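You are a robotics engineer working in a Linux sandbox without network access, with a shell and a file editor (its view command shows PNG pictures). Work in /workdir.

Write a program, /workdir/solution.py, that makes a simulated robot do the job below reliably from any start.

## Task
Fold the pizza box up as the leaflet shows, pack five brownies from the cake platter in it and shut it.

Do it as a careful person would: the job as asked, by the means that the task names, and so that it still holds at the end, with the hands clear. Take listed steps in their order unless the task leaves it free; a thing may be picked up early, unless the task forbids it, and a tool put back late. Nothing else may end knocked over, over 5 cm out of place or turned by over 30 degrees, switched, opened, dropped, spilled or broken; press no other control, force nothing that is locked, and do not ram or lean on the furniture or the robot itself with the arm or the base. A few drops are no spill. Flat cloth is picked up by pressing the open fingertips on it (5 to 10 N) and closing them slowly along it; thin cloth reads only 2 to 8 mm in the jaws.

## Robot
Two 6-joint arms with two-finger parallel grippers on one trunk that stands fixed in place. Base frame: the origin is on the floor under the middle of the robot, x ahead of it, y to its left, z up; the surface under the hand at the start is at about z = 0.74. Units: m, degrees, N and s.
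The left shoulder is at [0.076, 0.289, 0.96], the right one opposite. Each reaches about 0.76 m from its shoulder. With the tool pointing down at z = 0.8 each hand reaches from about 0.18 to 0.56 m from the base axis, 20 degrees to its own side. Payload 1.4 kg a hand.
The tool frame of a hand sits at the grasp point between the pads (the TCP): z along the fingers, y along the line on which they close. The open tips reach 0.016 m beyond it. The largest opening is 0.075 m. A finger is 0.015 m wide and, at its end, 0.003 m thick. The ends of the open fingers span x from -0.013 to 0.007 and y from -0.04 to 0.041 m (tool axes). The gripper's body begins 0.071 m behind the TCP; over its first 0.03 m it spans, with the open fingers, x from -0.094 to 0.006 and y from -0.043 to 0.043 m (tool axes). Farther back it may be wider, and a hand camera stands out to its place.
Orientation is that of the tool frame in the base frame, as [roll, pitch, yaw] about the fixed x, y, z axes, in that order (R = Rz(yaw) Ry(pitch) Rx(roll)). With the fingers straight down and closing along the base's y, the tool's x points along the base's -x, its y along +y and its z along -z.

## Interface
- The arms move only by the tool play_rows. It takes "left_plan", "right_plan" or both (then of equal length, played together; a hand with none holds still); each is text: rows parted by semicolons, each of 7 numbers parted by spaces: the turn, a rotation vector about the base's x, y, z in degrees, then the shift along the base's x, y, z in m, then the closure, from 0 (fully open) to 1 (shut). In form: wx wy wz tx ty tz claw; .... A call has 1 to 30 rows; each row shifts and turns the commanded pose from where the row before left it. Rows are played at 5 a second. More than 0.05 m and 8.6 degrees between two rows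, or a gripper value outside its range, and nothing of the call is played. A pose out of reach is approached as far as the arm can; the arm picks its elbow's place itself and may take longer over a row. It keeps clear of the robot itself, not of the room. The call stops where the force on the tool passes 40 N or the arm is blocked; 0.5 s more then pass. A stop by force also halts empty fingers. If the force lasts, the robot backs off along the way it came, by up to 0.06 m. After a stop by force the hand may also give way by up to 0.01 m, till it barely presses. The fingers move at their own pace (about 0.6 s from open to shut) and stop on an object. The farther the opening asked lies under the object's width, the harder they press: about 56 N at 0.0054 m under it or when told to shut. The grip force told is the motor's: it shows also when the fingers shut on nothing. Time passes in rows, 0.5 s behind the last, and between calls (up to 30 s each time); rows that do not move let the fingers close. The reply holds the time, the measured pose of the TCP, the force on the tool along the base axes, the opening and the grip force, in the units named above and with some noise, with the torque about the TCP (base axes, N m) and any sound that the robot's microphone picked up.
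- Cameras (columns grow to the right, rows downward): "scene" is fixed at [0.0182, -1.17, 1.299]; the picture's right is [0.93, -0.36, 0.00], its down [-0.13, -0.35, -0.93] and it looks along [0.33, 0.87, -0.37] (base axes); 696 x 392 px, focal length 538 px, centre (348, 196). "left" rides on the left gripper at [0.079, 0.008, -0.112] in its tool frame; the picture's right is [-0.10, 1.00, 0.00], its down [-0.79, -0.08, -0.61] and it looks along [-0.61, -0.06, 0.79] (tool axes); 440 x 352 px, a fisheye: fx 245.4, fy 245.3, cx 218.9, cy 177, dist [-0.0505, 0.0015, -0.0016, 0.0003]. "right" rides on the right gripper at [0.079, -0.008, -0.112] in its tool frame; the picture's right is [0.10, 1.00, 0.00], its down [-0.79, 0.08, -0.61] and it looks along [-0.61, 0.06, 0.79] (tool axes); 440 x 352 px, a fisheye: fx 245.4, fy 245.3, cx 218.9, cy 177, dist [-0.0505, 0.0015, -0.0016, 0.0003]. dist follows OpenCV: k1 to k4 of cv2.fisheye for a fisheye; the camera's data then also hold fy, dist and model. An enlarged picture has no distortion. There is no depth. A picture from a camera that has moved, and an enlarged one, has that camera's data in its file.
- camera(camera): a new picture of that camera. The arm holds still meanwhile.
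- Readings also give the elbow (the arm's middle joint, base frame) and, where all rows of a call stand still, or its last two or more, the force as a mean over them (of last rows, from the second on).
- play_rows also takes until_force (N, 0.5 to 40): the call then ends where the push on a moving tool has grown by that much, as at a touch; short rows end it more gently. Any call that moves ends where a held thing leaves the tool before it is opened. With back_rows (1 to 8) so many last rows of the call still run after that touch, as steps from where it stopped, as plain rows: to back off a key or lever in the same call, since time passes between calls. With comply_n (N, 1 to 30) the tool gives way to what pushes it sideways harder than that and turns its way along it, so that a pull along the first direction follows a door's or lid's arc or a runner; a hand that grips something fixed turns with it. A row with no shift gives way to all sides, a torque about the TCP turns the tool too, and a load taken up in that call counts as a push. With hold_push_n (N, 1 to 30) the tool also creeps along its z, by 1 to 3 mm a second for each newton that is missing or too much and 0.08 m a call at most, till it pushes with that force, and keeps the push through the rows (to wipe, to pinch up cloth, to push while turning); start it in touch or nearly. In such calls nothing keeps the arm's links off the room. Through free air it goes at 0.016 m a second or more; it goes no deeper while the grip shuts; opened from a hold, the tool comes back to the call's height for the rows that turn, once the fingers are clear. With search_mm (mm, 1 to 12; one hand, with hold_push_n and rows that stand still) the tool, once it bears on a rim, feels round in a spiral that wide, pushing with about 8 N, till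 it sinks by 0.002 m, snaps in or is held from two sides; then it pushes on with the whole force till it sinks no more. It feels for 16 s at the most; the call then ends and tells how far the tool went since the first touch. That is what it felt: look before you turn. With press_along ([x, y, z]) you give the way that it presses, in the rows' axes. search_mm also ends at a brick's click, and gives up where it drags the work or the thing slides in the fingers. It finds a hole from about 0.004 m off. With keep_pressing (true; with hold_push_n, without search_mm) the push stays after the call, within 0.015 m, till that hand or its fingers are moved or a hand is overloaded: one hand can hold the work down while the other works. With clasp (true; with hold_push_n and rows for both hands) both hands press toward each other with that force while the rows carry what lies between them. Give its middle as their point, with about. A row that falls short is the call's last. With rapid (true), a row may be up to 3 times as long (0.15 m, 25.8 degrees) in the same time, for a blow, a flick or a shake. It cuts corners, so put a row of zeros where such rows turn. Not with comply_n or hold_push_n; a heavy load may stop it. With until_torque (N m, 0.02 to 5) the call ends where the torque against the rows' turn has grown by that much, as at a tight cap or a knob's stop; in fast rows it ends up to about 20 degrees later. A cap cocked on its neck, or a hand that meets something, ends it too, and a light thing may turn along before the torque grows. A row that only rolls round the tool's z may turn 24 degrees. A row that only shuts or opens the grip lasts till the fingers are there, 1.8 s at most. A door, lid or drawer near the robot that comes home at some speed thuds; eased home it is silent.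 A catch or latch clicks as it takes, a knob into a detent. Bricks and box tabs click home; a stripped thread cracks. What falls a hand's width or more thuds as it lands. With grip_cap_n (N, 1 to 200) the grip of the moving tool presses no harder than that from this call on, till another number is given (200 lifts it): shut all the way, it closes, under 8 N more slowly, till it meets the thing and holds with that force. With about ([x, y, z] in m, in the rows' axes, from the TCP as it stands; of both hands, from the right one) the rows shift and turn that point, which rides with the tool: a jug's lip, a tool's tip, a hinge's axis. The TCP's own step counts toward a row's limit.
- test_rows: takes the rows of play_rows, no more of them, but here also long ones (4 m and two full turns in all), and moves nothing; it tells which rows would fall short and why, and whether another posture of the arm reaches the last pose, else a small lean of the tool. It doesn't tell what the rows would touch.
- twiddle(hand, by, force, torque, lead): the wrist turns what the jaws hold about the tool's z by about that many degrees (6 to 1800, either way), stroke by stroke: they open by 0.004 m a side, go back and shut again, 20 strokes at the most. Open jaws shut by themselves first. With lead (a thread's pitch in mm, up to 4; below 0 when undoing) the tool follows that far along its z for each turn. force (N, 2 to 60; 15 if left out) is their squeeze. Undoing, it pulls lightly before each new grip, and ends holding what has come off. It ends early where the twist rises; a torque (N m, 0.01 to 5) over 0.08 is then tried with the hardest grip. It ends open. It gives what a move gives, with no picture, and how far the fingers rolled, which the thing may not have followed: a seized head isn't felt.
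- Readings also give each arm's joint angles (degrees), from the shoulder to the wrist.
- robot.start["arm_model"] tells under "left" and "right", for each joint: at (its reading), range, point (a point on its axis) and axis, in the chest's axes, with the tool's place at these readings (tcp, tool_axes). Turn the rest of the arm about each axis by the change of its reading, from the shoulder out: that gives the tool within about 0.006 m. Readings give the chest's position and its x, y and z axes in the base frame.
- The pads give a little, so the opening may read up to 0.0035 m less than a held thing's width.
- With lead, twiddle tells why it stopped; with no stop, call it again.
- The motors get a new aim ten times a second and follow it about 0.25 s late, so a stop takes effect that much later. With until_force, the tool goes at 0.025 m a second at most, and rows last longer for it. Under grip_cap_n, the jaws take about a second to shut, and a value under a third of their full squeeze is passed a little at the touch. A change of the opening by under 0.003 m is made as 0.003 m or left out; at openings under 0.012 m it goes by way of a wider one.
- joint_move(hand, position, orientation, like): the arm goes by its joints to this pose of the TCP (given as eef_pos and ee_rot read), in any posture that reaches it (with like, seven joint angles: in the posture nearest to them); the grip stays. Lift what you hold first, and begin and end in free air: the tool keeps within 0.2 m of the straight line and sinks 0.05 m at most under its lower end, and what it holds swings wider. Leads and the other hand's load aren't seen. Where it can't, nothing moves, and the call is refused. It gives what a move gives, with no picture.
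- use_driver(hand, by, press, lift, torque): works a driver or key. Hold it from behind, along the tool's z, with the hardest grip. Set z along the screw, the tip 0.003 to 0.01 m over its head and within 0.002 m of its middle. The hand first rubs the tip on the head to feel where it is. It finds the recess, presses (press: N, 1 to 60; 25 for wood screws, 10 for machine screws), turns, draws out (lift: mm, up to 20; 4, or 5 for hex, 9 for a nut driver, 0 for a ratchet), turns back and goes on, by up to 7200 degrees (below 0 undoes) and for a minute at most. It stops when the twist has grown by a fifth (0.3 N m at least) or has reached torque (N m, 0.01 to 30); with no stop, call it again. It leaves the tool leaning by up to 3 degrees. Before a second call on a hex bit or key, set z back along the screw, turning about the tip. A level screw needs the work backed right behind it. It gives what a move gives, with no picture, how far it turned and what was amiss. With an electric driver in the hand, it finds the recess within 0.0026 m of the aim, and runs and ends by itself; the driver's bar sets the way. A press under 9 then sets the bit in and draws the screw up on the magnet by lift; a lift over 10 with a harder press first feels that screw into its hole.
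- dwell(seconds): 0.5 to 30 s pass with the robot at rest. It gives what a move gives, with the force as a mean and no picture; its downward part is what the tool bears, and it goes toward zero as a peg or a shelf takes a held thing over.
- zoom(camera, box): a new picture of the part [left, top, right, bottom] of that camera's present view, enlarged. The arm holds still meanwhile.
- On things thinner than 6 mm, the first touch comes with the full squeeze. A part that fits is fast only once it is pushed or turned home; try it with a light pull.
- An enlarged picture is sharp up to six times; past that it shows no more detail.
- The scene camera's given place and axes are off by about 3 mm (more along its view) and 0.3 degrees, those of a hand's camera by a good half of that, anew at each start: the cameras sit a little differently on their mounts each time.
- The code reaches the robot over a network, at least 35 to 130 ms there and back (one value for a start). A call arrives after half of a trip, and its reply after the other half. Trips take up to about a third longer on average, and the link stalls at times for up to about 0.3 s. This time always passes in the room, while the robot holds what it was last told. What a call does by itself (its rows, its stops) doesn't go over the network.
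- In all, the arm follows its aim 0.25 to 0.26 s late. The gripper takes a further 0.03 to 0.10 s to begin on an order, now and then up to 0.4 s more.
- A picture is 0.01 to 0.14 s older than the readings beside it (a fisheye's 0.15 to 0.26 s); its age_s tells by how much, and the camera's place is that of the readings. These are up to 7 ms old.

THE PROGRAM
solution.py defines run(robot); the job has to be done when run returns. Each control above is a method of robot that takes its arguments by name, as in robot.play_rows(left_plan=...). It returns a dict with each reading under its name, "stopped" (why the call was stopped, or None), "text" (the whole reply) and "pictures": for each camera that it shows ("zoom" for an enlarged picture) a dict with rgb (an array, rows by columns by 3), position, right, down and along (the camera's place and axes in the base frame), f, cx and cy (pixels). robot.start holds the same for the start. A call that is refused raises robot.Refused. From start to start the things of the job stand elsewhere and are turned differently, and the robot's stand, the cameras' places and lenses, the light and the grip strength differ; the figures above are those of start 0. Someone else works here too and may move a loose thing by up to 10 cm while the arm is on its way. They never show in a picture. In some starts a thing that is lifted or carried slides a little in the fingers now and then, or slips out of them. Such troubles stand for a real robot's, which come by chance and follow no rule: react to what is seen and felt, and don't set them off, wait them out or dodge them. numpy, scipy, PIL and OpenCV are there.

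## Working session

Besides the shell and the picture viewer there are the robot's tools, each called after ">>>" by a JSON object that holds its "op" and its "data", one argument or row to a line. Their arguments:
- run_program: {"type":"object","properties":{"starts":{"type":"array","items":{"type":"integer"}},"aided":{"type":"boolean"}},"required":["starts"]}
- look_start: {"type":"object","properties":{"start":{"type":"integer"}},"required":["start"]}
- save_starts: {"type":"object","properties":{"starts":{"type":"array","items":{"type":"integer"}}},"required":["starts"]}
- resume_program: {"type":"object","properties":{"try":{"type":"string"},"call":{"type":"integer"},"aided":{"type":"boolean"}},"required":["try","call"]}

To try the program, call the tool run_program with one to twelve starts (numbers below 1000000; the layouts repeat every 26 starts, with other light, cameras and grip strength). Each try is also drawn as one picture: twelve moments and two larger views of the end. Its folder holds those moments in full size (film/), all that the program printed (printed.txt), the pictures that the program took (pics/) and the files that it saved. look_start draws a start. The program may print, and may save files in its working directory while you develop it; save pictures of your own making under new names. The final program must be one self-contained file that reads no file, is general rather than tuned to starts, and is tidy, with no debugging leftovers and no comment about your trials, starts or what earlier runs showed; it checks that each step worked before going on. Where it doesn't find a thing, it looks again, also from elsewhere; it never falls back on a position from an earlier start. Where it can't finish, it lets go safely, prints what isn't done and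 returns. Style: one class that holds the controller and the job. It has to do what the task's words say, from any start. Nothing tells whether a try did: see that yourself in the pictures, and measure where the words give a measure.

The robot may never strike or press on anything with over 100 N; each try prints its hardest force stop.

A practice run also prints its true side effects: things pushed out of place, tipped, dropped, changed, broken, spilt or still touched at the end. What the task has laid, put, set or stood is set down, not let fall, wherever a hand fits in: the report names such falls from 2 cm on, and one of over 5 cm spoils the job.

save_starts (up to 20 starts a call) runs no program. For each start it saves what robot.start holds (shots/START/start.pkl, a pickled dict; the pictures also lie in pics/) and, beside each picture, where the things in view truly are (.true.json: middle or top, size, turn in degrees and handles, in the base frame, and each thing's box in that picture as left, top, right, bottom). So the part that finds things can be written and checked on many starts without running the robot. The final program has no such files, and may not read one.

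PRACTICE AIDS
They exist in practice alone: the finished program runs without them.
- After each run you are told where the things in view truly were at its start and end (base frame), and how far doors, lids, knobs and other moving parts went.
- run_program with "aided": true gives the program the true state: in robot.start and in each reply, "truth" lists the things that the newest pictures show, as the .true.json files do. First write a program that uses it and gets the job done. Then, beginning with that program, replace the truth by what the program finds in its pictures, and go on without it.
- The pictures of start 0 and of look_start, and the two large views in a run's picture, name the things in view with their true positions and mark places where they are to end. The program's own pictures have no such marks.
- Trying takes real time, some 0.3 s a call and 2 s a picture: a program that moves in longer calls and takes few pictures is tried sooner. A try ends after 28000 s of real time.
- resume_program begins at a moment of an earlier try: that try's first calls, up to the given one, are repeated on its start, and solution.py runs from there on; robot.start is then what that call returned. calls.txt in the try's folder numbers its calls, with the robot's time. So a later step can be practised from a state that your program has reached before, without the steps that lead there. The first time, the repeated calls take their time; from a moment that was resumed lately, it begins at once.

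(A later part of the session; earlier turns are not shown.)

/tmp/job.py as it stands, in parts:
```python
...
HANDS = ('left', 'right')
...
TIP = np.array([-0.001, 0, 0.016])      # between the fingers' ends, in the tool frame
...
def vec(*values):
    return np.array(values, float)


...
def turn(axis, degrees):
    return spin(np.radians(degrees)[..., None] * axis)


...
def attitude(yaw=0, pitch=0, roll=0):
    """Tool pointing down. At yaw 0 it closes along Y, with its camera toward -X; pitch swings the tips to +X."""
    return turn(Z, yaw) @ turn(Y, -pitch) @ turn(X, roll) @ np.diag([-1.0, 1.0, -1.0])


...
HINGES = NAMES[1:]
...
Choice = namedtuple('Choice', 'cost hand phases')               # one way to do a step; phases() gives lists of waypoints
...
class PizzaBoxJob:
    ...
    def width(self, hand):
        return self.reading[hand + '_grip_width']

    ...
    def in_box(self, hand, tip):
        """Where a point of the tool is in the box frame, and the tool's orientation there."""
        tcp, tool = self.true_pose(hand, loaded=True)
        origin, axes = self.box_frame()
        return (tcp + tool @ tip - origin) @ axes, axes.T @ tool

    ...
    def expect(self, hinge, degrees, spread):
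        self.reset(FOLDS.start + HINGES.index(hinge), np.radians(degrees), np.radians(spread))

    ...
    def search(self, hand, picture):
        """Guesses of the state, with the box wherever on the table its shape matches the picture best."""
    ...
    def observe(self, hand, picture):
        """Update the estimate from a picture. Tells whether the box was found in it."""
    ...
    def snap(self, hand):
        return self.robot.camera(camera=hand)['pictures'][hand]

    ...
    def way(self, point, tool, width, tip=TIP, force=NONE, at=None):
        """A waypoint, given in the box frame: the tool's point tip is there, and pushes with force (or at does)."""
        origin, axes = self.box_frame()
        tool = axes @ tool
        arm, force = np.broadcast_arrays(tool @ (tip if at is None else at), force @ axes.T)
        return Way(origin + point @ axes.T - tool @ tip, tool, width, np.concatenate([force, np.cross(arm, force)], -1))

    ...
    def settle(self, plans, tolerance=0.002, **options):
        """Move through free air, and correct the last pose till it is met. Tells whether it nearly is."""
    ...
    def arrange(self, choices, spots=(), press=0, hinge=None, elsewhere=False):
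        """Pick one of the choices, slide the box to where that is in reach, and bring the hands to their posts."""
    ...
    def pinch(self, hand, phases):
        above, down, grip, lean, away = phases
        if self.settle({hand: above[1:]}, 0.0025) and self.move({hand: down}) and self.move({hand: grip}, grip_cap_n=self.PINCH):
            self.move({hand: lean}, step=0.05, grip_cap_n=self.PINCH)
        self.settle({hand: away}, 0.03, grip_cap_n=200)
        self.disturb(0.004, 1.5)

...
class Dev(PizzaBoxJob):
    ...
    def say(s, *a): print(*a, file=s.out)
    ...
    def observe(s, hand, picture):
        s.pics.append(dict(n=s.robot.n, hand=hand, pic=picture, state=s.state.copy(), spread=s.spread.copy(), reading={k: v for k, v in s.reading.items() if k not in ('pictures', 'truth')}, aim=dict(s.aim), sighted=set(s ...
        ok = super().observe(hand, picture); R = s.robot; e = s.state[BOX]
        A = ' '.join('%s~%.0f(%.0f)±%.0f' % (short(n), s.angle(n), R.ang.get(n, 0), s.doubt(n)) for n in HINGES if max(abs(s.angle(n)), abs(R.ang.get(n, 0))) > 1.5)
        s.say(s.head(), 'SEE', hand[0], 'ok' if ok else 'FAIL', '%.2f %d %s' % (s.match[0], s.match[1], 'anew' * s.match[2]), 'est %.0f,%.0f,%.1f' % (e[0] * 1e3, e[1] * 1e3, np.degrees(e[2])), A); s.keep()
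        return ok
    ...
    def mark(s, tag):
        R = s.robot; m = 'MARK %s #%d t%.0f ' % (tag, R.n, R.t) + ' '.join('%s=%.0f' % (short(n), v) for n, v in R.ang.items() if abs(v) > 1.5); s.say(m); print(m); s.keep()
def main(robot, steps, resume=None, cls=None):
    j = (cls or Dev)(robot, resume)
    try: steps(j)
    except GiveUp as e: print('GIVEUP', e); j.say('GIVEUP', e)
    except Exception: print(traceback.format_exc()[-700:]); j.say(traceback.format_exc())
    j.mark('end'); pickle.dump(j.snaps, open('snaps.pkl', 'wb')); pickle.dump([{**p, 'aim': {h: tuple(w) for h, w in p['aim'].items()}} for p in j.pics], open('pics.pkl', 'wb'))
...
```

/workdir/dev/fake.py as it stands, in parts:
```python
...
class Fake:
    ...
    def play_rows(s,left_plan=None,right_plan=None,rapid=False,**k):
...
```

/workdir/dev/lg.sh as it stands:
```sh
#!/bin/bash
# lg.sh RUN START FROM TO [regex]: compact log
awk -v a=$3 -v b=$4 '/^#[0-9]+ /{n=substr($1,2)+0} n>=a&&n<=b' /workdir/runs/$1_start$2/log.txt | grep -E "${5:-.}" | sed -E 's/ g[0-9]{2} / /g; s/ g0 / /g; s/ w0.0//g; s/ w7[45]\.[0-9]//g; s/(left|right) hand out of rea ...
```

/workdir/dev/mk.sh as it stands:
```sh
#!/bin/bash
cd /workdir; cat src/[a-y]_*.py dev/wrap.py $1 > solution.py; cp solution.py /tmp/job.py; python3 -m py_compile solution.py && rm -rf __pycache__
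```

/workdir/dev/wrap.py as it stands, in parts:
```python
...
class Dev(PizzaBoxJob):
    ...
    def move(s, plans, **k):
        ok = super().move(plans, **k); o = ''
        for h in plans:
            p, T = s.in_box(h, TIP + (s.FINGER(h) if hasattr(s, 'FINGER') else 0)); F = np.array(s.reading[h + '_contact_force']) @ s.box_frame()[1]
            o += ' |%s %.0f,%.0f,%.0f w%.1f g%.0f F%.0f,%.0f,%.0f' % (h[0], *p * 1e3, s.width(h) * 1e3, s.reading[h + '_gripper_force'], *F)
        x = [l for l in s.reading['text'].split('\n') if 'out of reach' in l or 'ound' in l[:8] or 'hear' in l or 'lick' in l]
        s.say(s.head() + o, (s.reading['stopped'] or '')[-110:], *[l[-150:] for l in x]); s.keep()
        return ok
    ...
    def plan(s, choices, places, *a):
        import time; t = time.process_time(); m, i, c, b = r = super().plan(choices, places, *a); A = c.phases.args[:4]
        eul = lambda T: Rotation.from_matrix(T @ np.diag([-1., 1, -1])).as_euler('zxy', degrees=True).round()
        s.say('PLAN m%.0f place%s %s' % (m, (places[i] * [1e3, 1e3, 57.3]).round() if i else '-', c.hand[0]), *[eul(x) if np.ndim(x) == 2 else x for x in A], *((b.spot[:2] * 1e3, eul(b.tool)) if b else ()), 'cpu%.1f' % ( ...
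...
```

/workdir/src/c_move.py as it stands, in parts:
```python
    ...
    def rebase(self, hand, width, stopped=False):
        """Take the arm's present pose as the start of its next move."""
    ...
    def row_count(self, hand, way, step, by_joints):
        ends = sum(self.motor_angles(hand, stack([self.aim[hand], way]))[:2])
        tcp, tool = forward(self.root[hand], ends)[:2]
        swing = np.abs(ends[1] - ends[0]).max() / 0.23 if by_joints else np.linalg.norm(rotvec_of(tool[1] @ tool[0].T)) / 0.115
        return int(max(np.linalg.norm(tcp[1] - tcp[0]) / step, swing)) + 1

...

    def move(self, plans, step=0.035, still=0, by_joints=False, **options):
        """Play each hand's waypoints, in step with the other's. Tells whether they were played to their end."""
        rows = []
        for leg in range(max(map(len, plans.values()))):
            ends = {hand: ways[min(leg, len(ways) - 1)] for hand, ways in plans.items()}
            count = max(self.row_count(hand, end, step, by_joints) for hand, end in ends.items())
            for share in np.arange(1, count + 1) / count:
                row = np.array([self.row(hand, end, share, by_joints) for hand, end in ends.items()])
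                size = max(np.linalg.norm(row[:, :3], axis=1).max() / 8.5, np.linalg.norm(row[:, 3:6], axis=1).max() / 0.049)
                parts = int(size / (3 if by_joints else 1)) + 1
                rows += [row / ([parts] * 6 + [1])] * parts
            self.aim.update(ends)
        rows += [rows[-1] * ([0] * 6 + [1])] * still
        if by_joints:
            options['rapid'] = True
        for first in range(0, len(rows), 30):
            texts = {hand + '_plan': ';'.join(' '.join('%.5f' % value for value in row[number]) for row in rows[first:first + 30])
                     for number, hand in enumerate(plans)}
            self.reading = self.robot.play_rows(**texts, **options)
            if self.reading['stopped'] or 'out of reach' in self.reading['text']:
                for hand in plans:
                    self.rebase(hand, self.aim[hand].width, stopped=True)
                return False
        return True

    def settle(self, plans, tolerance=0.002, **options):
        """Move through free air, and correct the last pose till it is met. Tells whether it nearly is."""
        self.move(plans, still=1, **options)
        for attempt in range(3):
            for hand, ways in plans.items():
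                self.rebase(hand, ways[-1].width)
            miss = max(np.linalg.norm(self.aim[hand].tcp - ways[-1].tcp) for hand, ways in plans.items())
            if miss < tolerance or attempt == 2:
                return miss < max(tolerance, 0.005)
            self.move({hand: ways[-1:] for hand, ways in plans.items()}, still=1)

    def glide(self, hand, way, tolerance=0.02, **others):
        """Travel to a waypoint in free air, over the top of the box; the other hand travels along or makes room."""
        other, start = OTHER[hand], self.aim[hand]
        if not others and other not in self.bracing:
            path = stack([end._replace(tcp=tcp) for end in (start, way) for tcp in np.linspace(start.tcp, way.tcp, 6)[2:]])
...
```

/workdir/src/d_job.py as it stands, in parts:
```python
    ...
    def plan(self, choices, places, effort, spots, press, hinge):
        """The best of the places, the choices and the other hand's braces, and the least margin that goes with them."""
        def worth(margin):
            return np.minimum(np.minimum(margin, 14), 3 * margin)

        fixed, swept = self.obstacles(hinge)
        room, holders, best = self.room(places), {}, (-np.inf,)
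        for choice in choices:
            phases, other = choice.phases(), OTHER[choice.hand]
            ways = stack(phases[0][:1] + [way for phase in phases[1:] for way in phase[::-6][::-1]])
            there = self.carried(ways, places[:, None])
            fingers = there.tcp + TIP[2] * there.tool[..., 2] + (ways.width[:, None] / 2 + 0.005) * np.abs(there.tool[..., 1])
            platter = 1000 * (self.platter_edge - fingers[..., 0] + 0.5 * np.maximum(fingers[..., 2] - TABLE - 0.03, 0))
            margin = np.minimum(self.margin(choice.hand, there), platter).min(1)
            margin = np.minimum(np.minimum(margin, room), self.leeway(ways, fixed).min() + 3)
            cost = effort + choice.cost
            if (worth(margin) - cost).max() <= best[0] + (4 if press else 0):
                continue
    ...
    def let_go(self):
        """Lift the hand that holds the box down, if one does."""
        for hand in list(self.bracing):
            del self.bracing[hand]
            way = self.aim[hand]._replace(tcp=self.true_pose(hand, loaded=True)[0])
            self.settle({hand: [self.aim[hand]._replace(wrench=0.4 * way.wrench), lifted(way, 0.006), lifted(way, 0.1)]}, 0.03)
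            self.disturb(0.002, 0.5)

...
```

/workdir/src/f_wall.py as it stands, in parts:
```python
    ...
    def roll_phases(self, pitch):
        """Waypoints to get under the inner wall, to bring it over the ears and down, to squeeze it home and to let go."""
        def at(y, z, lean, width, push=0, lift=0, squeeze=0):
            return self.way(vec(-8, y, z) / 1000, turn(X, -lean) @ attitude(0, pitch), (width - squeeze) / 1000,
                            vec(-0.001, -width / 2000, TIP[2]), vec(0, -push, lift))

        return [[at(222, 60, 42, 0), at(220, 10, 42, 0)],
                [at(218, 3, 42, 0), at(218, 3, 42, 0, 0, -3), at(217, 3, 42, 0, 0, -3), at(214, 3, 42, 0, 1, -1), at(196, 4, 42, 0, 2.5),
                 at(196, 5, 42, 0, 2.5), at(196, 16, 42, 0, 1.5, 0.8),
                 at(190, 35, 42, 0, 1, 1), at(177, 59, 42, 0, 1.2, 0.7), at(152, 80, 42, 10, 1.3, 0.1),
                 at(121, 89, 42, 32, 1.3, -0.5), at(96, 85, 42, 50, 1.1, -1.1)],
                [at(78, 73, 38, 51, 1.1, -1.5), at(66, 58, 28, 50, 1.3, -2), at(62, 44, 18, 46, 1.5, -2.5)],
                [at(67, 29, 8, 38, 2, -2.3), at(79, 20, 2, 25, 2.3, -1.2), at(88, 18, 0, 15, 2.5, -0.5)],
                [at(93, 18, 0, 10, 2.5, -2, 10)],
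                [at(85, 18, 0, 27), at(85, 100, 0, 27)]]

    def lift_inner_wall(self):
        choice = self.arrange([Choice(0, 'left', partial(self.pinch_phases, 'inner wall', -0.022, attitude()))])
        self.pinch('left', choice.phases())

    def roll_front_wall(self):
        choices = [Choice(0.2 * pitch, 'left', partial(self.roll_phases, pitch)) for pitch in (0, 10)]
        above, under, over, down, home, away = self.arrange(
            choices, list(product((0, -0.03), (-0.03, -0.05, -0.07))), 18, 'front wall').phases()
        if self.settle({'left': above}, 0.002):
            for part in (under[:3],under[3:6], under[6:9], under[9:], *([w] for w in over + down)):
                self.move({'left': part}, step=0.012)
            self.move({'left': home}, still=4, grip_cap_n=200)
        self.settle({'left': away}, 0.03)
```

```bash
cd /workdir; python3 - <<'E'
s=open('src/f_wall.py').read()
i=s.index("        return [[at(222"); k=s.index("    def lift_inner_wall")
s=s[:i]+'''        return [[at(222, 60, 40, 0), at(220, 10, 40, 0)],
                [at(218, 3, 40, 0), at(218, 3, 40, 0, 0, -2), at(217, 3, 40, 0, 0, -2), at(214, 3, 40, 0, 1, -1), at(201, 5, 40, 0, 2.5),
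                 at(197, 30, 20, 0, 2.5), at(186, 54, -5, 0, 2, -0.5), at(161, 75, -20, 0, 1.6, -1), at(132, 82, -24, 0, 1.3, -1),
                 at(112, 78, -24, 0, 1.2, -1.3), at(101, 74, -15, 0, 1.2, -1.8), at(94, 68, 5, 30, 1.1, -2.2), at(92, 66, 22, 58, 1, -2.4),
                 at(91, 66, 42, 56, 1, -2.4)],
                [at(77, 62, 34, 50, 1, -2.4), at(69, 47, 21, 46, 1.2, -2.4)],
                [at(73, 31, 7, 36, 1.6, -1.9), at(83, 20, 0, 23, 2, -1), at(89, 18, 0, 15, 2.3, -0.5)],
                [at(93, 18, 0, 10, 2.5, -2, 10)],
                [at(85, 18, 0, 27), at(85, 100, 0, 27)]]

'''+s[k:]
s=s.replace("(under[:3],under[3:6], under[6:9], under[9:],","(under[:6],under[6:8], under[8:10], under[10:12], under[12:],").replace("(-0.03, -0.05, -0.07)","(-0.05, -0.07, -0.085)")
open('src/f_wall.py','w').write(s)
s=open('src/d_job.py').read()
s=s.replace("for way in phase[::-6][::-1]]","for way in phase[::-5][::-1]]")
open('src/d_job.py','w').write(s)
E
cat > /tmp/e.py <<'E'
def truth(j,*names,sp=1.5):
    for h in names or HINGES: j.expect(h,j.robot.ang.get(h,0),sp)
def steps(j):
    truth(j)
    j.roll_front_wall(); j.mark('rolled')
    truth(j); j.observe('left',j.snap('left')); j.let_go(); j.observe('right',j.snap('right'))
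def run(robot): main(robot,steps,'038')
E
dev/mk.sh /tmp/e.py; python3 dev/fake.py 1 038 172 >/dev/null; grep -E "PLAN|SLIDE|Error|line" /tmp/dry/log.txt | head
```

```text
PLAN m20 place- l 0 [-30. -85.] [0. 0. 0.] cpu0.0
```

>>> {"op": "resume_program", "data": {
  "try": "038_start1",
  "call": 172,
  "aided": true
}}

```text
start 1: the program ran to its end; ended at 307 s after 21 calls; force stops 0; side effects: none; picture: runs/040_start1/film.png
truly, at the start (base frame, m): pizza box middle [0.325, -0.022, 0.741], turned 175.0 degrees; brownie middle [0.565, 0.005, 0.757], turned -91.0 degrees; pizza box inside top [0.325, -0.024, 0.743], turned 175.0 degrees; brownie middle [0.564, 0.083, 0.757], turned -92.0 degrees; brownie middle [0.566, -0.072, 0.757], turned -88.0 degrees; brownie middle [0.566, 0.16, 0.757], turned -87.0 degrees; brownie middle [0.565, -0.15, 0.757], turned -87.0 degrees; pizza box inner wall middle [0.341, 0.162, 0.741], turned to 0.0 degrees (shut 90.0, open 0.0); pizza box wall top middle [0.338, 0.133, 0.741], turned to -0.0 degrees (shut 90.0, open 0.0); pizza box front wall middle [0.336, 0.105, 0.741], turned to -0.0 degrees (shut 90.0, open 0.0); pizza box left front ear middle [0.457, 0.094, 0.741], turned to -0.0 degrees (shut 90.0, open 0.0); pizza box right front ear middle [0.214, 0.115, 0.741], turned to -0.0 degrees (shut 90.0, open 0.0); pizza box back wall middle [0.314, -0.149, 0.741], turned to -0.0 degrees (shut 90.0, open 0.0); pizza box lid middle [0.304, -0.27, 0.741], turned to 0.0 degrees (shut 90.0, open 0.0); pizza box right back ear middle [0.193, -0.138, 0.741], turned to 0.0 degrees (shut 90.0, open 0.0); pizza box left back ear middle [0.436, -0.159, 0.741], turned to 0.0 degrees (shut 90.0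, open 0.0)
truly, at the end (base frame, m): pizza box middle [0.372, -0.002, 0.741], turned 180.0 degrees; brownie middle [0.565, 0.005, 0.757], turned -91.0 degrees; pizza box inside top [0.372, -0.003, 0.743], turned 180.0 degrees; brownie middle [0.564, 0.083, 0.757], turned -92.0 degrees; brownie middle [0.566, -0.072, 0.757], turned -88.0 degrees; brownie middle [0.566, 0.16, 0.757], turned -87.0 degrees; brownie middle [0.565, -0.15, 0.757], turned -87.0 degrees; pizza box inner wall middle [0.372, 0.127, 0.811], turned to 1.2 degrees (shut 90.0, open 0.0); pizza box wall top middle [0.373, 0.133, 0.783], turned to 53.1 degrees (shut 90.0, open 0.0); pizza box right back ear middle [0.297, -0.109, 0.772], turned to 71.3 degrees (shut 90.0, open 0.0); pizza box front wall middle [0.372, 0.117, 0.761], turned to 48.7 degrees (shut 90.0, open 0.0); pizza box right front ear middle [0.299, 0.103, 0.772], turned to 77.3 degrees (shut 90.0, open 0.0); pizza box left front ear middle [0.446, 0.102, 0.772], turned to 79.4 degrees (shut 90.0, open 0.0); pizza box back wall middle [0.372, -0.129, 0.742], turned to 0.0 degrees (shut 90.0, open 0.0); pizza box left back ear middle [0.446, -0.106, 0.772], turned to 78.6 degrees (shut 90.0, open 0.0); pizza box right side middle [0.271, -0.001, 0.767], turned to 78.4 degrees (shut 90.0, open 0.0)
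truly, parts that move: pizza box inner wall turns from 90 (shut) to 0 (open) degrees: 0 at the start, 0 to 13.3 on the way, 1.2 at the end; pizza box wall top turns from 90 (shut) to 0 (open) degrees: -0 at the start, -0 to 93.7 on the way, 53.1 at the end; pizza box front wall turns from 90 (shut) to 0 (open) degrees: -0 at the start, -0 to 91.3 on the way, 48.7 at the end; pizza box left front ear turns from 90 (shut) to 0 (open) degrees: -0 at the start, -0 to 141.7 on the way, 79.4 at the end; pizza box right front ear turns from 90 (shut) to 0 (open) degrees: -0 at the start, -0 to 134.5 on the way, 77.3 at the end; pizza box back wall turns from 90 (shut) to 0 (open) degrees: -0 at the start, -0 to -0 on the way, 0 at the end; pizza box lid turns from 90 (shut) to 0 (open) degrees: 0 at the start, 0 to 0 on the way, 0 at the end; pizza box right back ear turns from 90 (shut) to 0 (open) degrees: 0 at the start, 0 to 71.6 on the way, 71.3 at the end
MARK rolled #190 t305 WT=53 FW=49 fFE=80 nFE=77 nBE=71 fBE=79 fS=78 nS=78
MARK end #193 t307 WT=53 FW=49 fFE=79 nFE=77 nBE=71 fBE=79 fS=78 nS=78
```

```bash
cd /workdir; dev/lg.sh 040 1 173 300
```

```text
#173 arrange B372,-1,0.0 WT=14 nBE=71 fBE=79 nS=78 nFE=76 fS=78 |l -10,222,62 F0,0,1 
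#174 brace |r -30,-81,27 F1,-0,1 
#175 brace fFE=66 |r -31,-86,3 F-2,1,20 
#176 arrange SEE l ok 0.68 96 est 359,-3,-0.5 WT~14(14)±1 fS~79(78)±1 fFE~66(66)±1 fBE~79(79)±1 nS~78(78)±1 nFE~76(76)±1 nBE~71(71)±1
#177 roll_fron |l -7,218,10 F-1,0,1 
#178 roll_fron |l -8,220,9 F0,-0,-1 
#179 roll_fron IW=5 WT=23 FW=7 |l -12,197,31 F-0,3,-1 
#180 roll_fron IW=10 WT=33 FW=28 |l -13,169,75 F-3,4,0 
#181 roll_fron IW=13 WT=57 FW=40 fFE=69 |l -13,125,86 F-2,3,2 
#182 roll_fron IW=12 WT=92 fFE=79 |l -12,116,67 w29.7 F1,2,2 
#183 roll_fron WT=93 FW=43 nFE=82 fFE=85 |l -13,116,47 w54.8 F-1,2,2 
#184 roll_fron IW=10 FW=57 nFE=102 fFE=106 |l -14,102,48 w49.4 g3 F-2,3,2 
#185 roll_fron FW=70 nFE=120 fFE=125 nS=84 |l -14,93,48 w47.3 g5 F-2,3,7 
#186 roll_fron WT=91 IW=8 FW=83 nFE=134 fFE=142 nS=91 |l -13,87,49 w36.7 g6 F-2,3,12 
#187 roll_fron B372,-2,0.0 IW=6 FW=85 nFE=130 |l -13,91,52 w24.0 g7 F-3,4,15 
#188 roll_fron IW=4 FW=88 nFE=129 fFE=140 |l -11,91,53 w16.5 g9 F-1,2,18 
#189 roll_fron WT=86 IW=1 FW=91 nFE=112 fFE=122 nS=88 |l -10,91,54 F-1,2,19 
#190 roll_fron WT=53 FW=49 nFE=77 nS=78 fFE=80 |l -7,107,101 w27.0 F-1,1,0 
MARK rolled #190 WT=53 FW=49 fFE=80 nFE=77 nBE=71 fBE=79 fS=78 nS=78
#191 steps SEE l ok 0.83 81 est 358,-3,-0.6 FW~49(49)±1 WT~53(53)±1 fS~78(78)±1 fFE~80(80)±1 fBE~79(79)±1 nS~79(78)±1 nFE~77(77)±2 nBE~71(71)±1
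#192 let_go |r -32,-87,101 F-0,1,-1 
#193 steps SEE r ok 0.94 253 est 360,-4,-0.7 FW~47(49)±1 WT~52(53)±2 fS~78(78)±1 fFE~80(79)±2 fBE~78(79)±2 nS~78(78)±0 nFE~77(77)±2 nBE~71(71)±2
MARK end #193 WT=53 FW=49 fFE=79 nFE=77 nBE=71 fBE=79 fS=78 nS=78
```

```bash
cd /workdir
cat > src/f_wall.py <<'E'

    # ------------------------------------------------------------ the front wall

    def wall_way(self, finger, y, z, lean, width, push=0, lift=0, squeeze=0, beyond=0):
        """The tip of the outer (1) or inner (-1) finger is at y, z across the front wall. Lengths are in mm."""
        return self.way(vec(-16, y, z) / 1000, turn(X, -lean) @ attitude(), (width - squeeze) / 1000,
                        TIP + vec(0, finger * width / 2, beyond) / 1000, vec(0, -push, lift))

    def hook_phases(self):
        """Waypoints to get under the inner wall, to grip it, to bend its own crease against the table, and to let go."""
        outer, crease = partial(self.wall_way, 1), partial(self.wall_way, 0, beyond=25)
        return [[outer(220, 60, 42, 40), outer(218, 10, 42, 40)],
                [outer(216, 2, 42, 40), outer(216, 2, 42, 40, 0, -2), outer(215, 2, 42, 40, 0, -2), outer(212, 2, 42, 40, 1, -1),
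                 outer(198, 4, 42, 40, 2.5), outer(191, 28, 42, 40, 2, 0.5), outer(179, 49, 42, 30, 1.5, 1),
                 outer(170, 38, 42, 15, 1.5, 1), outer(169, 37, 42, 3, 1.5, 1, 3)],
                [crease(159, 5, 35, 0, 0, -4), crease(159, 4, 20, 0, 0, -11), crease(159, 4, -30, 0, 0, -11)],
                [crease(157, 15, -28, 0), crease(147, 38, -28, 0, 1, 1), crease(132, 50, -28, 0, 1.5, 1), crease(150, 33, 0, 0)],
                [crease(150, 35, 0, 30), crease(150, 90, 0, 30)]]

    def roll_phases(self):
        """Waypoints to raise the front wall, to bring the inner wall down over the ears, to squeeze it home and to let go."""
        outer, inner = partial(self.wall_way, 1), partial(self.wall_way, -1)
        return [[outer(175, 70, 48, 75), outer(158, 10, 48, 75)],
                [outer(141, 12, 48, 75, 1, 1), outer(134, 27, 48, 75, 2, 2.3), outer(122, 37, 48, 75, 2.8, 1.5),
                 outer(109, 41, 48, 70, 3, 0.5)],
                [inner(73, 81, 48, 54, 3, 0), inner(67, 62, 34, 49, 2, -1.9), inner(70, 42, 20, 40, 2.3, -3)],
                [inner(77, 27, 6, 28, 2.7, -2), inner(86, 19, 0, 18, 3, -1)],
                [inner(93, 18, 0, 10, 3, -2, 10)],
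                [inner(85, 18, 0, 27), inner(85, 100, 0, 27)]]

    def lift_inner_wall(self):
        choice = self.arrange([Choice(0, 'left', partial(self.pinch_phases, 'inner wall', -0.022, attitude()))])
        self.pinch('left', choice.phases())

    def roll_front_wall(self):
        self.arrange([Choice(0, 'left', partial(self.wall_phases))], list(product((0, -0.03), (-0.05, -0.07, -0.085))), 18, 'front wall')
        above, under, twist, rise, away = self.hook_phases()
        if self.settle({'left': above}, 0.002):
            self.move({'left': under[:7]}, step=0.012)
            self.move({'left': under[7:]}, step=0.012, still=2)
            for part in twist[:2], twist[2:], rise[:3], rise[3:]:
                self.move({'left': part}, step=0.012)
        self.settle({'left': away}, 0.03)
        self.mark('hooked')
        if self.robot.ang['inner wall'] < 25:
            return
        above, rise, over, down, home, away = self.roll_phases()
        if self.settle({'left': above}, 0.003):
            for part in (rise, *([w] for w in over + down)):
                self.move({'left': part}, step=0.012)
            self.move({'left': home}, still=4, grip_cap_n=200)
        self.settle({'left': away}, 0.03)

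    def wall_phases(self):
        return self.hook_phases() + self.roll_phases()
E
sed -i "s/A = c.phases.args\[:4\]/A = getattr(c.phases, 'args', ())[:4]/" dev/wrap.py
dev/mk.sh /tmp/e.py; python3 dev/fake.py 1 038 172 >/dev/null; grep -E "PLAN|SLIDE|Error|line" /tmp/dry/log.txt | head
```

```text
PLAN m18 place- l [-30. -85.] [-45.   0.   0.] cpu0.0
```

>>> {"op": "resume_program", "data": {
  "try": "038_start1",
  "call": 172,
  "aided": true
}}

```text
start 1: the program ran to its end; ended at 319 s after 27 calls; force stops 0; side effects: none; picture: runs/041_start1/film.png
truly, at the start (base frame, m): pizza box middle [0.325, -0.022, 0.741], turned 175.0 degrees; brownie middle [0.565, 0.005, 0.757], turned -91.0 degrees; pizza box inside top [0.325, -0.024, 0.743], turned 175.0 degrees; brownie middle [0.564, 0.083, 0.757], turned -92.0 degrees; brownie middle [0.566, -0.072, 0.757], turned -88.0 degrees; brownie middle [0.566, 0.16, 0.757], turned -87.0 degrees; brownie middle [0.565, -0.15, 0.757], turned -87.0 degrees; pizza box inner wall middle [0.341, 0.162, 0.741], turned to 0.0 degrees (shut 90.0, open 0.0); pizza box wall top middle [0.338, 0.133, 0.741], turned to -0.0 degrees (shut 90.0, open 0.0); pizza box front wall middle [0.336, 0.105, 0.741], turned to -0.0 degrees (shut 90.0, open 0.0); pizza box left front ear middle [0.457, 0.094, 0.741], turned to -0.0 degrees (shut 90.0, open 0.0); pizza box right front ear middle [0.214, 0.115, 0.741], turned to -0.0 degrees (shut 90.0, open 0.0); pizza box back wall middle [0.314, -0.149, 0.741], turned to -0.0 degrees (shut 90.0, open 0.0); pizza box lid middle [0.304, -0.27, 0.741], turned to 0.0 degrees (shut 90.0, open 0.0); pizza box right back ear middle [0.193, -0.138, 0.741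], turned to 0.0 degrees (shut 90.0, open 0.0); pizza box left back ear middle [0.436, -0.159, 0.741], turned to 0.0 degrees (shut 90.0, open 0.0)
truly, at the end (base frame, m): pizza box middle [0.377, -0.041, 0.742], turned 179.0 degrees; brownie middle [0.565, 0.005, 0.757], turned -91.0 degrees; pizza box inside top [0.377, -0.042, 0.743], turned 179.0 degrees; brownie middle [0.564, 0.083, 0.757], turned -92.0 degrees; brownie middle [0.566, -0.072, 0.757], turned -88.0 degrees; brownie middle [0.566, 0.16, 0.757], turned -87.0 degrees; brownie middle [0.565, -0.15, 0.757], turned -87.0 degrees; pizza box inner wall middle [0.38, 0.11, 0.803], turned to 29.9 degrees (shut 90.0, open 0.0); pizza box wall top middle [0.38, 0.103, 0.776], turned to 12.8 degrees (shut 90.0, open 0.0); pizza box front wall middle [0.379, 0.081, 0.757], turned to 37.9 degrees (shut 90.0, open 0.0); pizza box right front ear middle [0.302, 0.066, 0.774], turned to 76.4 degrees (shut 90.0, open 0.0); pizza box right back ear middle [0.298, -0.147, 0.774], turned to 71.2 degrees (shut 90.0, open 0.0); pizza box right side middle [0.273, -0.039, 0.766], turned to 72.9 degrees (shut 90.0, open 0.0); pizza box left front ear middle [0.456, 0.062, 0.775], turned to 78.9 degrees (shut 90.0, open 0.0); pizza box back wall middle [0.375, -0.168, 0.741], turned to -0.0 degrees (shut 90.0, open 0.0); pizza box left back ear middle [0.453, -0.146, 0.774], turned to 78.4 degrees (shut 90.0, open 0.0)
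truly, parts that move: pizza box inner wall turns from 90 (shut) to 0 (open) degrees: 0 at the start, 0 to 97.1 on the way, 29.9 at the end; pizza box wall top turns from 90 (shut) to 0 (open) degrees: -0 at the start, -0 to 33.6 on the way, 12.8 at the end; pizza box front wall turns from 90 (shut) to 0 (open) degrees: -0 at the start, -0.1 to 78.7 on the way, 37.9 at the end; pizza box left front ear turns from 90 (shut) to 0 (open) degrees: -0 at the start, -0 to 85.5 on the way, 78.9 at the end; pizza box right front ear turns from 90 (shut) to 0 (open) degrees: -0 at the start, -0 to 85.6 on the way, 76.4 at the end; pizza box back wall turns from 90 (shut) to 0 (open) degrees: -0 at the start, -0 to 1.4 on the way, -0 at the end; pizza box lid turns from 90 (shut) to 0 (open) degrees: 0 at the start, 0 to 0 on the way, 0 at the end; pizza box right back ear turns from 90 (shut) to 0 (open) degrees: 0 at the start, 0 to 71.4 on the way, 71.2 at the end
MARK hooked #186 t300 IW=49 WT=16 FW=15 fFE=68 nFE=76 nBE=71 fBE=78 fS=78 nS=78
MARK rolled #195 t315 IW=30 WT=13 FW=38 fFE=79 nFE=76 nBE=71 fBE=78 fS=78 nS=73
MARK end #199 t319 IW=30 WT=13 FW=38 fFE=79 nFE=76 nBE=71 fBE=78 fS=72 nS=73
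```

```bash
cd /workdir; dev/lg.sh 041 1 177 300
```

```text
#177 roll_fron |l -14,201,24 w40.0 F-0,0,1 
#178 roll_fron |l -17,204,22 w40.0 F0,0,0 
#179 roll_fron |l -17,202,23 w40.0 F0,1,-0 
#180 roll_fron B372,-1,0.0 tilt1 IW=6 BW=1 WT=25 FW=15 |l -18,167,59 w30.5 g1 F-1,1,-2 
#181 roll_fron B372,-2,0.0 IW=8 WT=30 BW=0 FW=11 |l -17,175,40 w1.9 F-1,4,2 
#182 roll_fron IW=34 WT=34 FW=-0 |l -15,168,36 w2.2 F-2,2,13 
#183 roll_fron IW=97 WT=21 |l -16,140,34 w1.9 F-2,-1,14 
#184 roll_fron B372,-3,0.0 tilt1 IW=57 WT=23 FW=38 fFE=68 |l -17,124,74 w1.9 F-4,3,-1 
#185 roll_fron B372,-2,0.0 IW=52 WT=18 FW=20 |l -15,151,57 w1.9 F4,-0,-0 
#186 roll_fron IW=49 WT=16 FW=15 |l -15,152,116 w30.0 F-1,-0,-1 
MARK hooked #186 IW=49 WT=16 FW=15 fFE=68 nFE=76 nBE=71 fBE=78 fS=78 nS=78
#187 roll_fron |l -16,131,38 F-0,1,0 
#188 roll_fron B372,-3,0.0 FW=67 nFE=82 fFE=81 nS=75 |l -18,90,65 w70.2 g1 F-0,3,-2 
#189 roll_fron B372,-4,0.0 WT=12 FW=48 nFE=76 fFE=79 |l -17,104,49 w54.0 g1 F0,2,-1 stopped in row 2 (left hand): the held thing left the tool; the co
#190 roll_fron B372,-8,0.0 |l -19,96,36 w48.3 F-1,1,-1 
#191 roll_fron B374,-19,-1.0 FW=45 |l -17,93,25 w40.2 g1 F-1,2,-0 
#192 roll_fron B375,-37,-1.0 FW=43 |l -14,87,19 w28.6 g1 F-1,1,0 
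#193 roll_fron B377,-42,-1.0 WT=15 FW=51 IW=41 |l -12,82,22 w18.1 g4 F-1,2,5 
#194 roll_fron B378,-41,-1.0 WT=3 FW=79 IW=8 nFE=86 nS=73 fFE=86 |l -8,66,30 w3.5 F-1,-2,9 
#195 roll_fron B377,-41,-1.0 IW=30 WT=13 FW=38 nFE=76 fFE=79 |l -14,102,96 w26.5 F1,-1,-0 
MARK rolled #195 IW=30 WT=13 FW=38 fFE=79 nFE=76 nBE=71 fBE=78 fS=78 nS=73
#196 steps SEE l ok 0.85 94 anew est 365,-43,-1.6 FW~38(38)±1 WT~13(13)±1 IW~30(30)±1 fS~77(78)±1 fFE~79(79)±2 fBE~78(78)±1 nS~73(73)±1 nFE~76(76)±1 n
#197 let_go fS=72 |r -16,-19,138 F1,0,-1 
#198 let_go |r -37,-47,104 F1,-0,0 
#199 steps SEE r ok 0.98 170 est 364,-42,-1.6 FW~37(38)±1 WT~13(13)±2 IW~30(30)±2 fS~76(72)±1 fFE~79(79)±2 fBE~78(78)±2 nS~73(73)±1 nFE~76(76)±2 nBE~7
MARK end #199 IW=30 WT=13 FW=38 fFE=79 nFE=76 nBE=71 fBE=78 fS=72 nS=73
```

```bash
cd /workdir; python3 - <<'E'
s=open('src/c_move.py').read()
i=s.index("    def move(self"); k=s.index("    def settle(self")
s=s[:i]+'''    def move(self, plans, step=0.035, still=0, by_joints=False, **options):
        """Play each hand's waypoints, in step with the other's. Tells whether they were played to their end."""
        rows, legs = [], []
        for leg in range(max(map(len, plans.values()))):
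            ends = {hand: ways[min(leg, len(ways) - 1)] for hand, ways in plans.items()}
            count = max(self.row_count(hand, end, step, by_joints) for hand, end in ends.items())
            for share in np.arange(1, count + 1) / count:
                row = np.array([self.row(hand, end, share, by_joints) for hand, end in ends.items()])
                size = max(np.linalg.norm(row[:, :3], axis=1).max() / 8.5, np.linalg.norm(row[:, 3:6], axis=1).max() / 0.049)
                parts = int(size / (3 if by_joints else 1)) + 1
                rows += [row / ([parts] * 6 + [1])] * parts
                legs += [leg] * parts
            self.aim.update(ends)
        rows = np.array(rows + [rows[-1] * ([0] * 6 + [1])] * still)
        if still:                                          # the fingers answer sooner than the arm
            rows[1:, :, 6] = rows[:-1, :, 6].copy()
        for first in range(0, len(rows), 30):
            texts = {hand + '_plan': ';'.join(' '.join('%.5f' % value for value in row) for row in rows[first:first + 30, number])
                     for number, hand in enumerate(plans)}
            self.reading = self.robot.play_rows(**texts, **options, **({'rapid': True} if by_joints else {}))
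            if self.reading['stopped'] or 'out of reach' in self.reading['text']:
                self.recover(plans)
                slipped = re.search(r'row (\\d+).*held thing left', self.reading['stopped'] or '')
                leg = legs[min(first + int(slipped.group(1)), len(legs)) - 1] if slipped else None
                return bool(slipped) and self.move({hand: ways[min(leg, len(ways) - 1):] for hand, ways in plans.items()},
                                                   step, still, by_joints, **options)
        return True

    def recover(self, moved):
        """After a call that fell short, go on from where the arms are, and press on the box again."""
        told = self.reading
        for hand in HANDS:
            held = self.aim[hand]
            if hand in moved or told['stopped']:
                self.rebase(hand, held.width, stopped=True)
                brace = self.bracing.pop(hand, None)
                if brace is not None:
                    self.move({hand: [held._replace(tcp=self.aim[hand].tcp)]})
                    self.bracing[hand] = brace
        self.reading = {**self.reading, 'stopped': told['stopped']}

'''+s[k:]
s=s.replace("return int(max(np.linalg.norm(tcp[1] - tcp[0]) / step, swing)) + 1","return int(max(np.linalg.norm(tcp[1] - tcp[0]) / step, abs(way.width - self.aim[hand].width) / step, swing)) + 1")
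open('src/c_move.py','w').write(s)
s=open('src/f_wall.py').read()
s=s.replace('''outer(134, 27, 48, 75, 2, 2.3), outer(122, 37, 48, 75, 2.8, 1.5),
                 outer(109, 41, 48, 70, 3, 0.5)],
                [inner(73, 81, 48, 54, 3, 0), inner(67, 62, 34, 49, 2, -1.9), inner(70, 42, 20, 40, 2.3, -3)],
                [inner(77, 27, 6, 28, 2.7, -2), inner(86, 19, 0, 18, 3, -1)],
                [inner(93, 18, 0, 10, 3, -2, 10)],''','''outer(134, 27, 48, 75, 2.5, 2.8), outer(121, 37, 48, 75, 4, 2),
                 outer(106, 41, 48, 75, 5, 0.5)],
                [inner(69, 81, 48, 54, 5, 0), inner(64, 62, 34, 49, 3.8, -1.9), inner(68, 42, 20, 40, 3.8, -3)],
                [inner(76, 27, 6, 28, 4, -2), inner(85, 19, 0, 18, 4, -1)],
                [inner(93, 18, 0, 10, 4, -2, 10)],''')
s=s.replace('''            for part in (rise, *([w] for w in over + down)):
                self.move({'left': part}, step=0.012)''','''            for part in (rise, *([w] for w in over + down)):
                self.move({'left': part}, step=0.008, still=1)''')
i=s.index("        above, rise, over")
s=s[:i]+"        self.roll()\n\n    def roll(self):\n"+s[i:]
open('src/f_wall.py','w').write(s)
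E
sed -i "s/j.roll_front_wall()/j.roll()/; s/'038'/'041'/" /tmp/e.py; dev/mk.sh /tmp/e.py; python3 dev/fake.py 1 041 186 | tail -3; grep -h "held thing" runs/041_start1/calls.txt runs/041_start1/log.txt | cut -c1-400
```

```text
MARK rolled #196 t317 IW=49 WT=16 FW=15 fFE=68 nFE=76 nBE=71 fBE=78 fS=78 nS=78
MARK end #200 t320 IW=49 WT=16 FW=15 fFE=68 nFE=76 nBE=71 fBE=78 fS=78 nS=78
cpu 0.06472025699999995
#189 t307 roll_fron:1102 B372,-4,0.0 WT=12 FW=48 nFE=76 fFE=79 |l -17,104,49 w54.0 g1 F0,2,-1 stopped in row 2 (left hand): the held thing left the tool; the commanded pose is now the measured one
```

>>> {"op": "resume_program", "data": {
  "try": "041_start1",
  "call": 186,
  "aided": true
}}

```text
start 1: the program ran to its end; ended at 319 s after 12 calls; force stops 0; side effects: none; picture: runs/042_start1/film.png
truly, at the start (base frame, m): pizza box middle [0.325, -0.022, 0.741], turned 175.0 degrees; brownie middle [0.565, 0.005, 0.757], turned -91.0 degrees; pizza box inside top [0.325, -0.024, 0.743], turned 175.0 degrees; brownie middle [0.564, 0.083, 0.757], turned -92.0 degrees; brownie middle [0.566, -0.072, 0.757], turned -88.0 degrees; brownie middle [0.566, 0.16, 0.757], turned -87.0 degrees; brownie middle [0.565, -0.15, 0.757], turned -87.0 degrees; pizza box inner wall middle [0.341, 0.162, 0.741], turned to 0.0 degrees (shut 90.0, open 0.0); pizza box wall top middle [0.338, 0.133, 0.741], turned to -0.0 degrees (shut 90.0, open 0.0); pizza box front wall middle [0.336, 0.105, 0.741], turned to -0.0 degrees (shut 90.0, open 0.0); pizza box left front ear middle [0.457, 0.094, 0.741], turned to -0.0 degrees (shut 90.0, open 0.0); pizza box right front ear middle [0.214, 0.115, 0.741], turned to -0.0 degrees (shut 90.0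, open 0.0); pizza box back wall middle [0.314, -0.149, 0.741], turned to -0.0 degrees (shut 90.0, open 0.0); pizza box lid middle [0.304, -0.27, 0.741], turned to 0.0 degrees (shut 90.0, open 0.0); pizza box right back ear middle [0.193, -0.138, 0.741], turned to 0.0 degrees (shut 90.0, open 0.0); pizza box left back ear middle [0.436, -0.159, 0.741], turned to 0.0 degrees (shut 90.0, open 0.0)
truly, at the end (base frame, m): pizza box middle [0.373, -0.003, 0.741], turned 180.0 degrees; brownie middle [0.565, 0.005, 0.757], turned -91.0 degrees; pizza box inside top [0.373, -0.005, 0.743], turned 180.0 degrees; brownie middle [0.564, 0.083, 0.757], turned -92.0 degrees; brownie middle [0.566, -0.072, 0.757], turned -88.0 degrees; brownie middle [0.566, 0.16, 0.757], turned -87.0 degrees; brownie middle [0.565, -0.15, 0.757], turned -87.0 degrees; pizza box inner wall middle [0.373, 0.12, 0.811], turned to 49.2 degrees (shut 90.0, open 0.0); pizza box wall top middle [0.373, 0.13, 0.785], turned to 16.5 degrees (shut 90.0, open 0.0); pizza box front wall middle [0.373, 0.114, 0.762], turned to 52.6 degrees (shut 90.0, open 0.0); pizza box right front ear middle [0.299, 0.101, 0.772], turned to 78.8 degrees (shut 90.0, open 0.0); pizza box right back ear middle [0.297, -0.111, 0.772], turned to 71.3 degrees (shut 90.0, open 0.0); pizza box left front ear middle [0.447, 0.1, 0.772], turned to 79.0 degrees (shut 90.0, open 0.0); pizza box back wall middle [0.372, -0.131, 0.742], turned to 0.0 degrees (shut 90.0, open 0.0); pizza box left back ear middle [0.447, -0.108, 0.772], turned to 78.5 degrees (shut 90.0, open 0.0); pizza box right side middle [0.271, -0.003, 0.767], turned to 78.4 degrees (shut 90.0, open 0.0)
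truly, parts that move: pizza box inner wall turns from 90 (shut) to 0 (open) degrees: 0 at the start, 0 to 97.1 on the way, 49.2 at the end; pizza box wall top turns from 90 (shut) to 0 (open) degrees: -0 at the start, -0 to 33.6 on the way, 16.5 at the end; pizza box front wall turns from 90 (shut) to 0 (open) degrees: -0 at the start, -0.1 to 93.3 on the way, 52.6 at the end; pizza box left front ear turns from 90 (shut) to 0 (open) degrees: -0 at the start, -0 to 107.2 on the way, 79 at the end; pizza box right front ear turns from 90 (shut) to 0 (open) degrees: -0 at the start, -0 to 105.6 on the way, 78.8 at the end; pizza box back wall turns from 90 (shut) to 0 (open) degrees: -0 at the start, -0 to 1.4 on the way, 0 at the end; pizza box lid turns from 90 (shut) to 0 (open) degrees: 0 at the start, 0 to 0 on the way, 0 at the end; pizza box right back ear turns from 90 (shut) to 0 (open) degrees: 0 at the start, 0 to 71.4 on the way, 71.3 at the end
MARK rolled #195 t317 IW=49 WT=16 FW=53 fFE=79 nFE=79 nBE=71 fBE=78 fS=78 nS=78
MARK end #198 t319 IW=49 WT=16 FW=53 fFE=79 nFE=79 nBE=71 fBE=78 fS=78 nS=78
```

```bash
cd /workdir; dev/lg.sh 042 1 187 300
```

```text
#187 roll B372,-2,0.0 IW=49 WT=16 FW=15 nBE=71 nFE=76 fFE=68 fBE=78 nS=78 |l -14,134,38 F1,1,-0 
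#188 roll B372,-3,0.0 FW=85 nFE=88 fFE=90 nS=74 |l -19,77,71 F0,5,-1 
#189 roll WT=14 IW=46 FW=87 nFE=90 fFE=92 |l -19,82,61 w54.3 g1 F-1,3,1 
#190 roll WT=15 IW=57 FW=92 nFE=100 fFE=102 nS=76 |l -20,77,55 w48.6 g1 F-1,3,3 
#191 roll IW=66 WT=13 |l -19,77,56 w41.6 g7 F-1,6,12 
#192 roll IW=68 WT=15 nFE=101 fFE=104 nS=77 |l -20,79,59 w29.7 g9 F-3,8,18 
#193 roll B373,-3,0.0 IW=63 WT=20 nFE=103 fFE=106 |l -18,79,60 w19.7 g8 F-2,5,20 
#194 roll WT=26 IW=58 nFE=106 fFE=107 nS=78 |l -17,81,60 F-2,3,19 
#195 roll IW=49 WT=16 FW=53 nFE=79 fFE=79 |l -20,98,98 w27.0 F-2,-0,-0 
MARK rolled #195 IW=49 WT=16 FW=53 fFE=79 nFE=79 nBE=71 fBE=78 fS=78 nS=78
#196 steps SEE l ok 0.89 170 est 359,-4,-0.5 FW~52(53)±1 WT~16(16)±1 IW~49(49)±1 fS~78(78)±1 fFE~80(79)±1 fBE~79(78)±1 nS~79(78)±1 nFE~79(79)±1 nBE~71
#197 let_go |r -28,-85,101 F-0,-1,-2 
#198 steps SEE r ok 0.98 180 est 360,-5,-0.8 FW~52(53)±1 WT~16(16)±2 IW~49(49)±2 fS~78(78)±1 fFE~80(79)±2 fBE~80(78)±2 nS~78(78)±1 nFE~79(79)±2 nBE~71
MARK end #198 IW=49 WT=16 FW=53 fFE=79 nFE=79 nBE=71 fBE=78 fS=78 nS=78
```

```bash
cd /workdir; grep -E "stroke|felt" runs/036_start4/log.txt | cut -c1-130 | head; grep -E "MARK" runs/036_start4/log.txt; cat > /tmp/e.py <<'E'
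def truth(j,*names,sp=1.5):
    for h in names or HINGES: j.expect(h,j.robot.ang.get(h,0),sp)
def steps(j):
    inner=partial(j.wall_way,-1)
    for k in range(12):
        j.move({'left':[inner(64,60,32,49,2.5,-12 if k<6 else -20)]},still=6)
        z=j.in_box('left',TIP-j.width('left')/2*Y)[0][2]; j.say('z',z,j.robot.seen)
        if z<0.045: break
    else: return
    above, rise, over, down, home, away = j.roll_phases()
    for part in ([w] for w in over[2:] + down):
        j.move({'left': part}, step=0.008, still=1)
    j.move({'left': home}, still=4, grip_cap_n=200); j.say(j.reading['text'][-500:])
    j.settle({'left': away}, 0.03); j.mark('rolled')
    truth(j); j.observe('left',j.snap('left')); j.let_go(); j.observe('right',j.snap('right'))
def run(robot): main(robot,steps,'042')
E
dev/mk.sh /tmp/e.py
```

```text
#37 t57 stroke:961 B382,138,25.0 nBE=1 fBE=1 |l 54,108,1 w75.0 g1 F4,6,18 |r -31,-102,2 w0.0 g36 F-3,-1,21 
felt 182.45651845200769
#62 t105 stroke:961 B395,153,16.0 fS=148 fFE=-29 fBE=-29 |l 60,53,19 w75.0 g0 F4,2,26 |r -63,-84,3 w0.0 g37 F-4,-0,24 
felt 156.16547745171184
#87 t155 stroke:961 B411,34,-2.0 nFE=-70 nBE=-70 nS=160 |l -59,76,17 w75.0 g1 F-4,-1,26 |r -25,-86,1 w0.0 g41 F1,0,23 
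felt 159.33969048293463
MARK far side #65 t108 fS=78 fFE=-13 fBE=-13
MARK near side #93 t163 nS=81 nBE=-35 nFE=-35 fS=77 fFE=-13 fBE=-13
MARK ears #128 t220 nS=73 nBE=4 nFE=78 fS=65 fFE=82 fBE=85
MARK iw #140 t243 nS=73 nBE=4 nFE=78 fS=65 fFE=82 fBE=85
MARK end #157 t269 nS=81 nBE=4 nFE=78 fS=78 fFE=82 fBE=85
```

>>> {"op": "resume_program", "data": {
  "try": "042_start1",
  "call": 190,
  "aided": true
}}

```text
start 1: the program ran to its end; ended at 342 s after 18 calls; force stops 0; side effects: none; picture: runs/043_start1/film.png
truly, at the start (base frame, m): pizza box middle [0.325, -0.022, 0.741], turned 175.0 degrees; brownie middle [0.565, 0.005, 0.757], turned -91.0 degrees; pizza box inside top [0.325, -0.024, 0.743], turned 175.0 degrees; brownie middle [0.564, 0.083, 0.757], turned -92.0 degrees; brownie middle [0.566, -0.072, 0.757], turned -88.0 degrees; brownie middle [0.566, 0.16, 0.757], turned -87.0 degrees; brownie middle [0.565, -0.15, 0.757], turned -87.0 degrees; pizza box inner wall middle [0.341, 0.162, 0.741], turned to 0.0 degrees (shut 90.0, open 0.0); pizza box wall top middle [0.338, 0.133, 0.741], turned to -0.0 degrees (shut 90.0, open 0.0); pizza box front wall middle [0.336, 0.105, 0.741], turned to -0.0 degrees (shut 90.0, open 0.0); pizza box left front ear middle [0.457, 0.094, 0.741], turned to -0.0 degrees (shut 90.0, open 0.0); pizza box right front ear middle [0.214, 0.115, 0.741], turned to -0.0 degrees (shut 90.0, open 0.0); pizza box back wall middle [0.314, -0.149, 0.741], turned to -0.0 degrees (shut 90.0, open 0.0); pizza box lid middle [0.304, -0.27, 0.741], turned to 0.0 degrees (shut 90.0, open 0.0); pizza box right back ear middle [0.193, -0.138, 0.741], turned to 0.0 degrees (shut 90.0, open 0.0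); pizza box left back ear middle [0.436, -0.159, 0.741], turned to 0.0 degrees (shut 90.0, open 0.0)
truly, at the end (base frame, m): pizza box middle [0.372, -0.003, 0.741], turned 180.0 degrees; brownie middle [0.565, 0.005, 0.757], turned -91.0 degrees; pizza box inside top [0.372, -0.004, 0.743], turned 180.0 degrees; brownie middle [0.564, 0.083, 0.757], turned -92.0 degrees; brownie middle [0.566, -0.072, 0.757], turned -88.0 degrees; brownie middle [0.566, 0.16, 0.757], turned -87.0 degrees; brownie middle [0.565, -0.15, 0.757], turned -87.0 degrees; pizza box inner wall middle [0.373, 0.111, 0.803], turned to 68.7 degrees (shut 90.0, open 0.0); pizza box wall top middle [0.373, 0.131, 0.785], turned to 24.2 degrees (shut 90.0, open 0.0); pizza box front wall middle [0.373, 0.115, 0.762], turned to 52.3 degrees (shut 90.0, open 0.0); pizza box right front ear middle [0.299, 0.101, 0.772], turned to 78.6 degrees (shut 90.0, open 0.0); pizza box right back ear middle [0.297, -0.11, 0.772], turned to 71.3 degrees (shut 90.0, open 0.0); pizza box left front ear middle [0.446, 0.101, 0.772], turned to 79.0 degrees (shut 90.0, open 0.0); pizza box back wall middle [0.372, -0.13, 0.742], turned to 0.0 degrees (shut 90.0, open 0.0); pizza box left back ear middle [0.447, -0.107, 0.772], turned to 78.5 degrees (shut 90.0, open 0.0); pizza box right side middle [0.271, -0.002, 0.767], turned to 78.4 degrees (shut 90.0, open 0.0)
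truly, parts that move: pizza box inner wall turns from 90 (shut) to 0 (open) degrees: 0 at the start, 0 to 123.6 on the way, 68.7 at the end; pizza box wall top turns from 90 (shut) to 0 (open) degrees: -0 at the start, -0 to 54.2 on the way, 24.2 at the end; pizza box front wall turns from 90 (shut) to 0 (open) degrees: -0 at the start, -0 to 92.5 on the way, 52.3 at the end; pizza box left front ear turns from 90 (shut) to 0 (open) degrees: -0 at the start, -0 to 104.2 on the way, 79 at the end; pizza box right front ear turns from 90 (shut) to 0 (open) degrees: -0 at the start, -0 to 100.1 on the way, 78.6 at the end; pizza box back wall turns from 90 (shut) to 0 (open) degrees: -0 at the start, -0 to -0 on the way, 0 at the end; pizza box lid turns from 90 (shut) to 0 (open) degrees: 0 at the start, 0 to 0 on the way, 0 at the end; pizza box right back ear turns from 90 (shut) to 0 (open) degrees: 0 at the start, 0 to 71.3 on the way, 71.3 at the end
MARK rolled #205 t340 IW=69 WT=24 FW=52 fFE=79 nFE=79 nBE=71 fBE=78 fS=78 nS=78
MARK end #208 t342 IW=69 WT=24 FW=52 fFE=79 nFE=79 nBE=71 fBE=78 fS=78 nS=78
```

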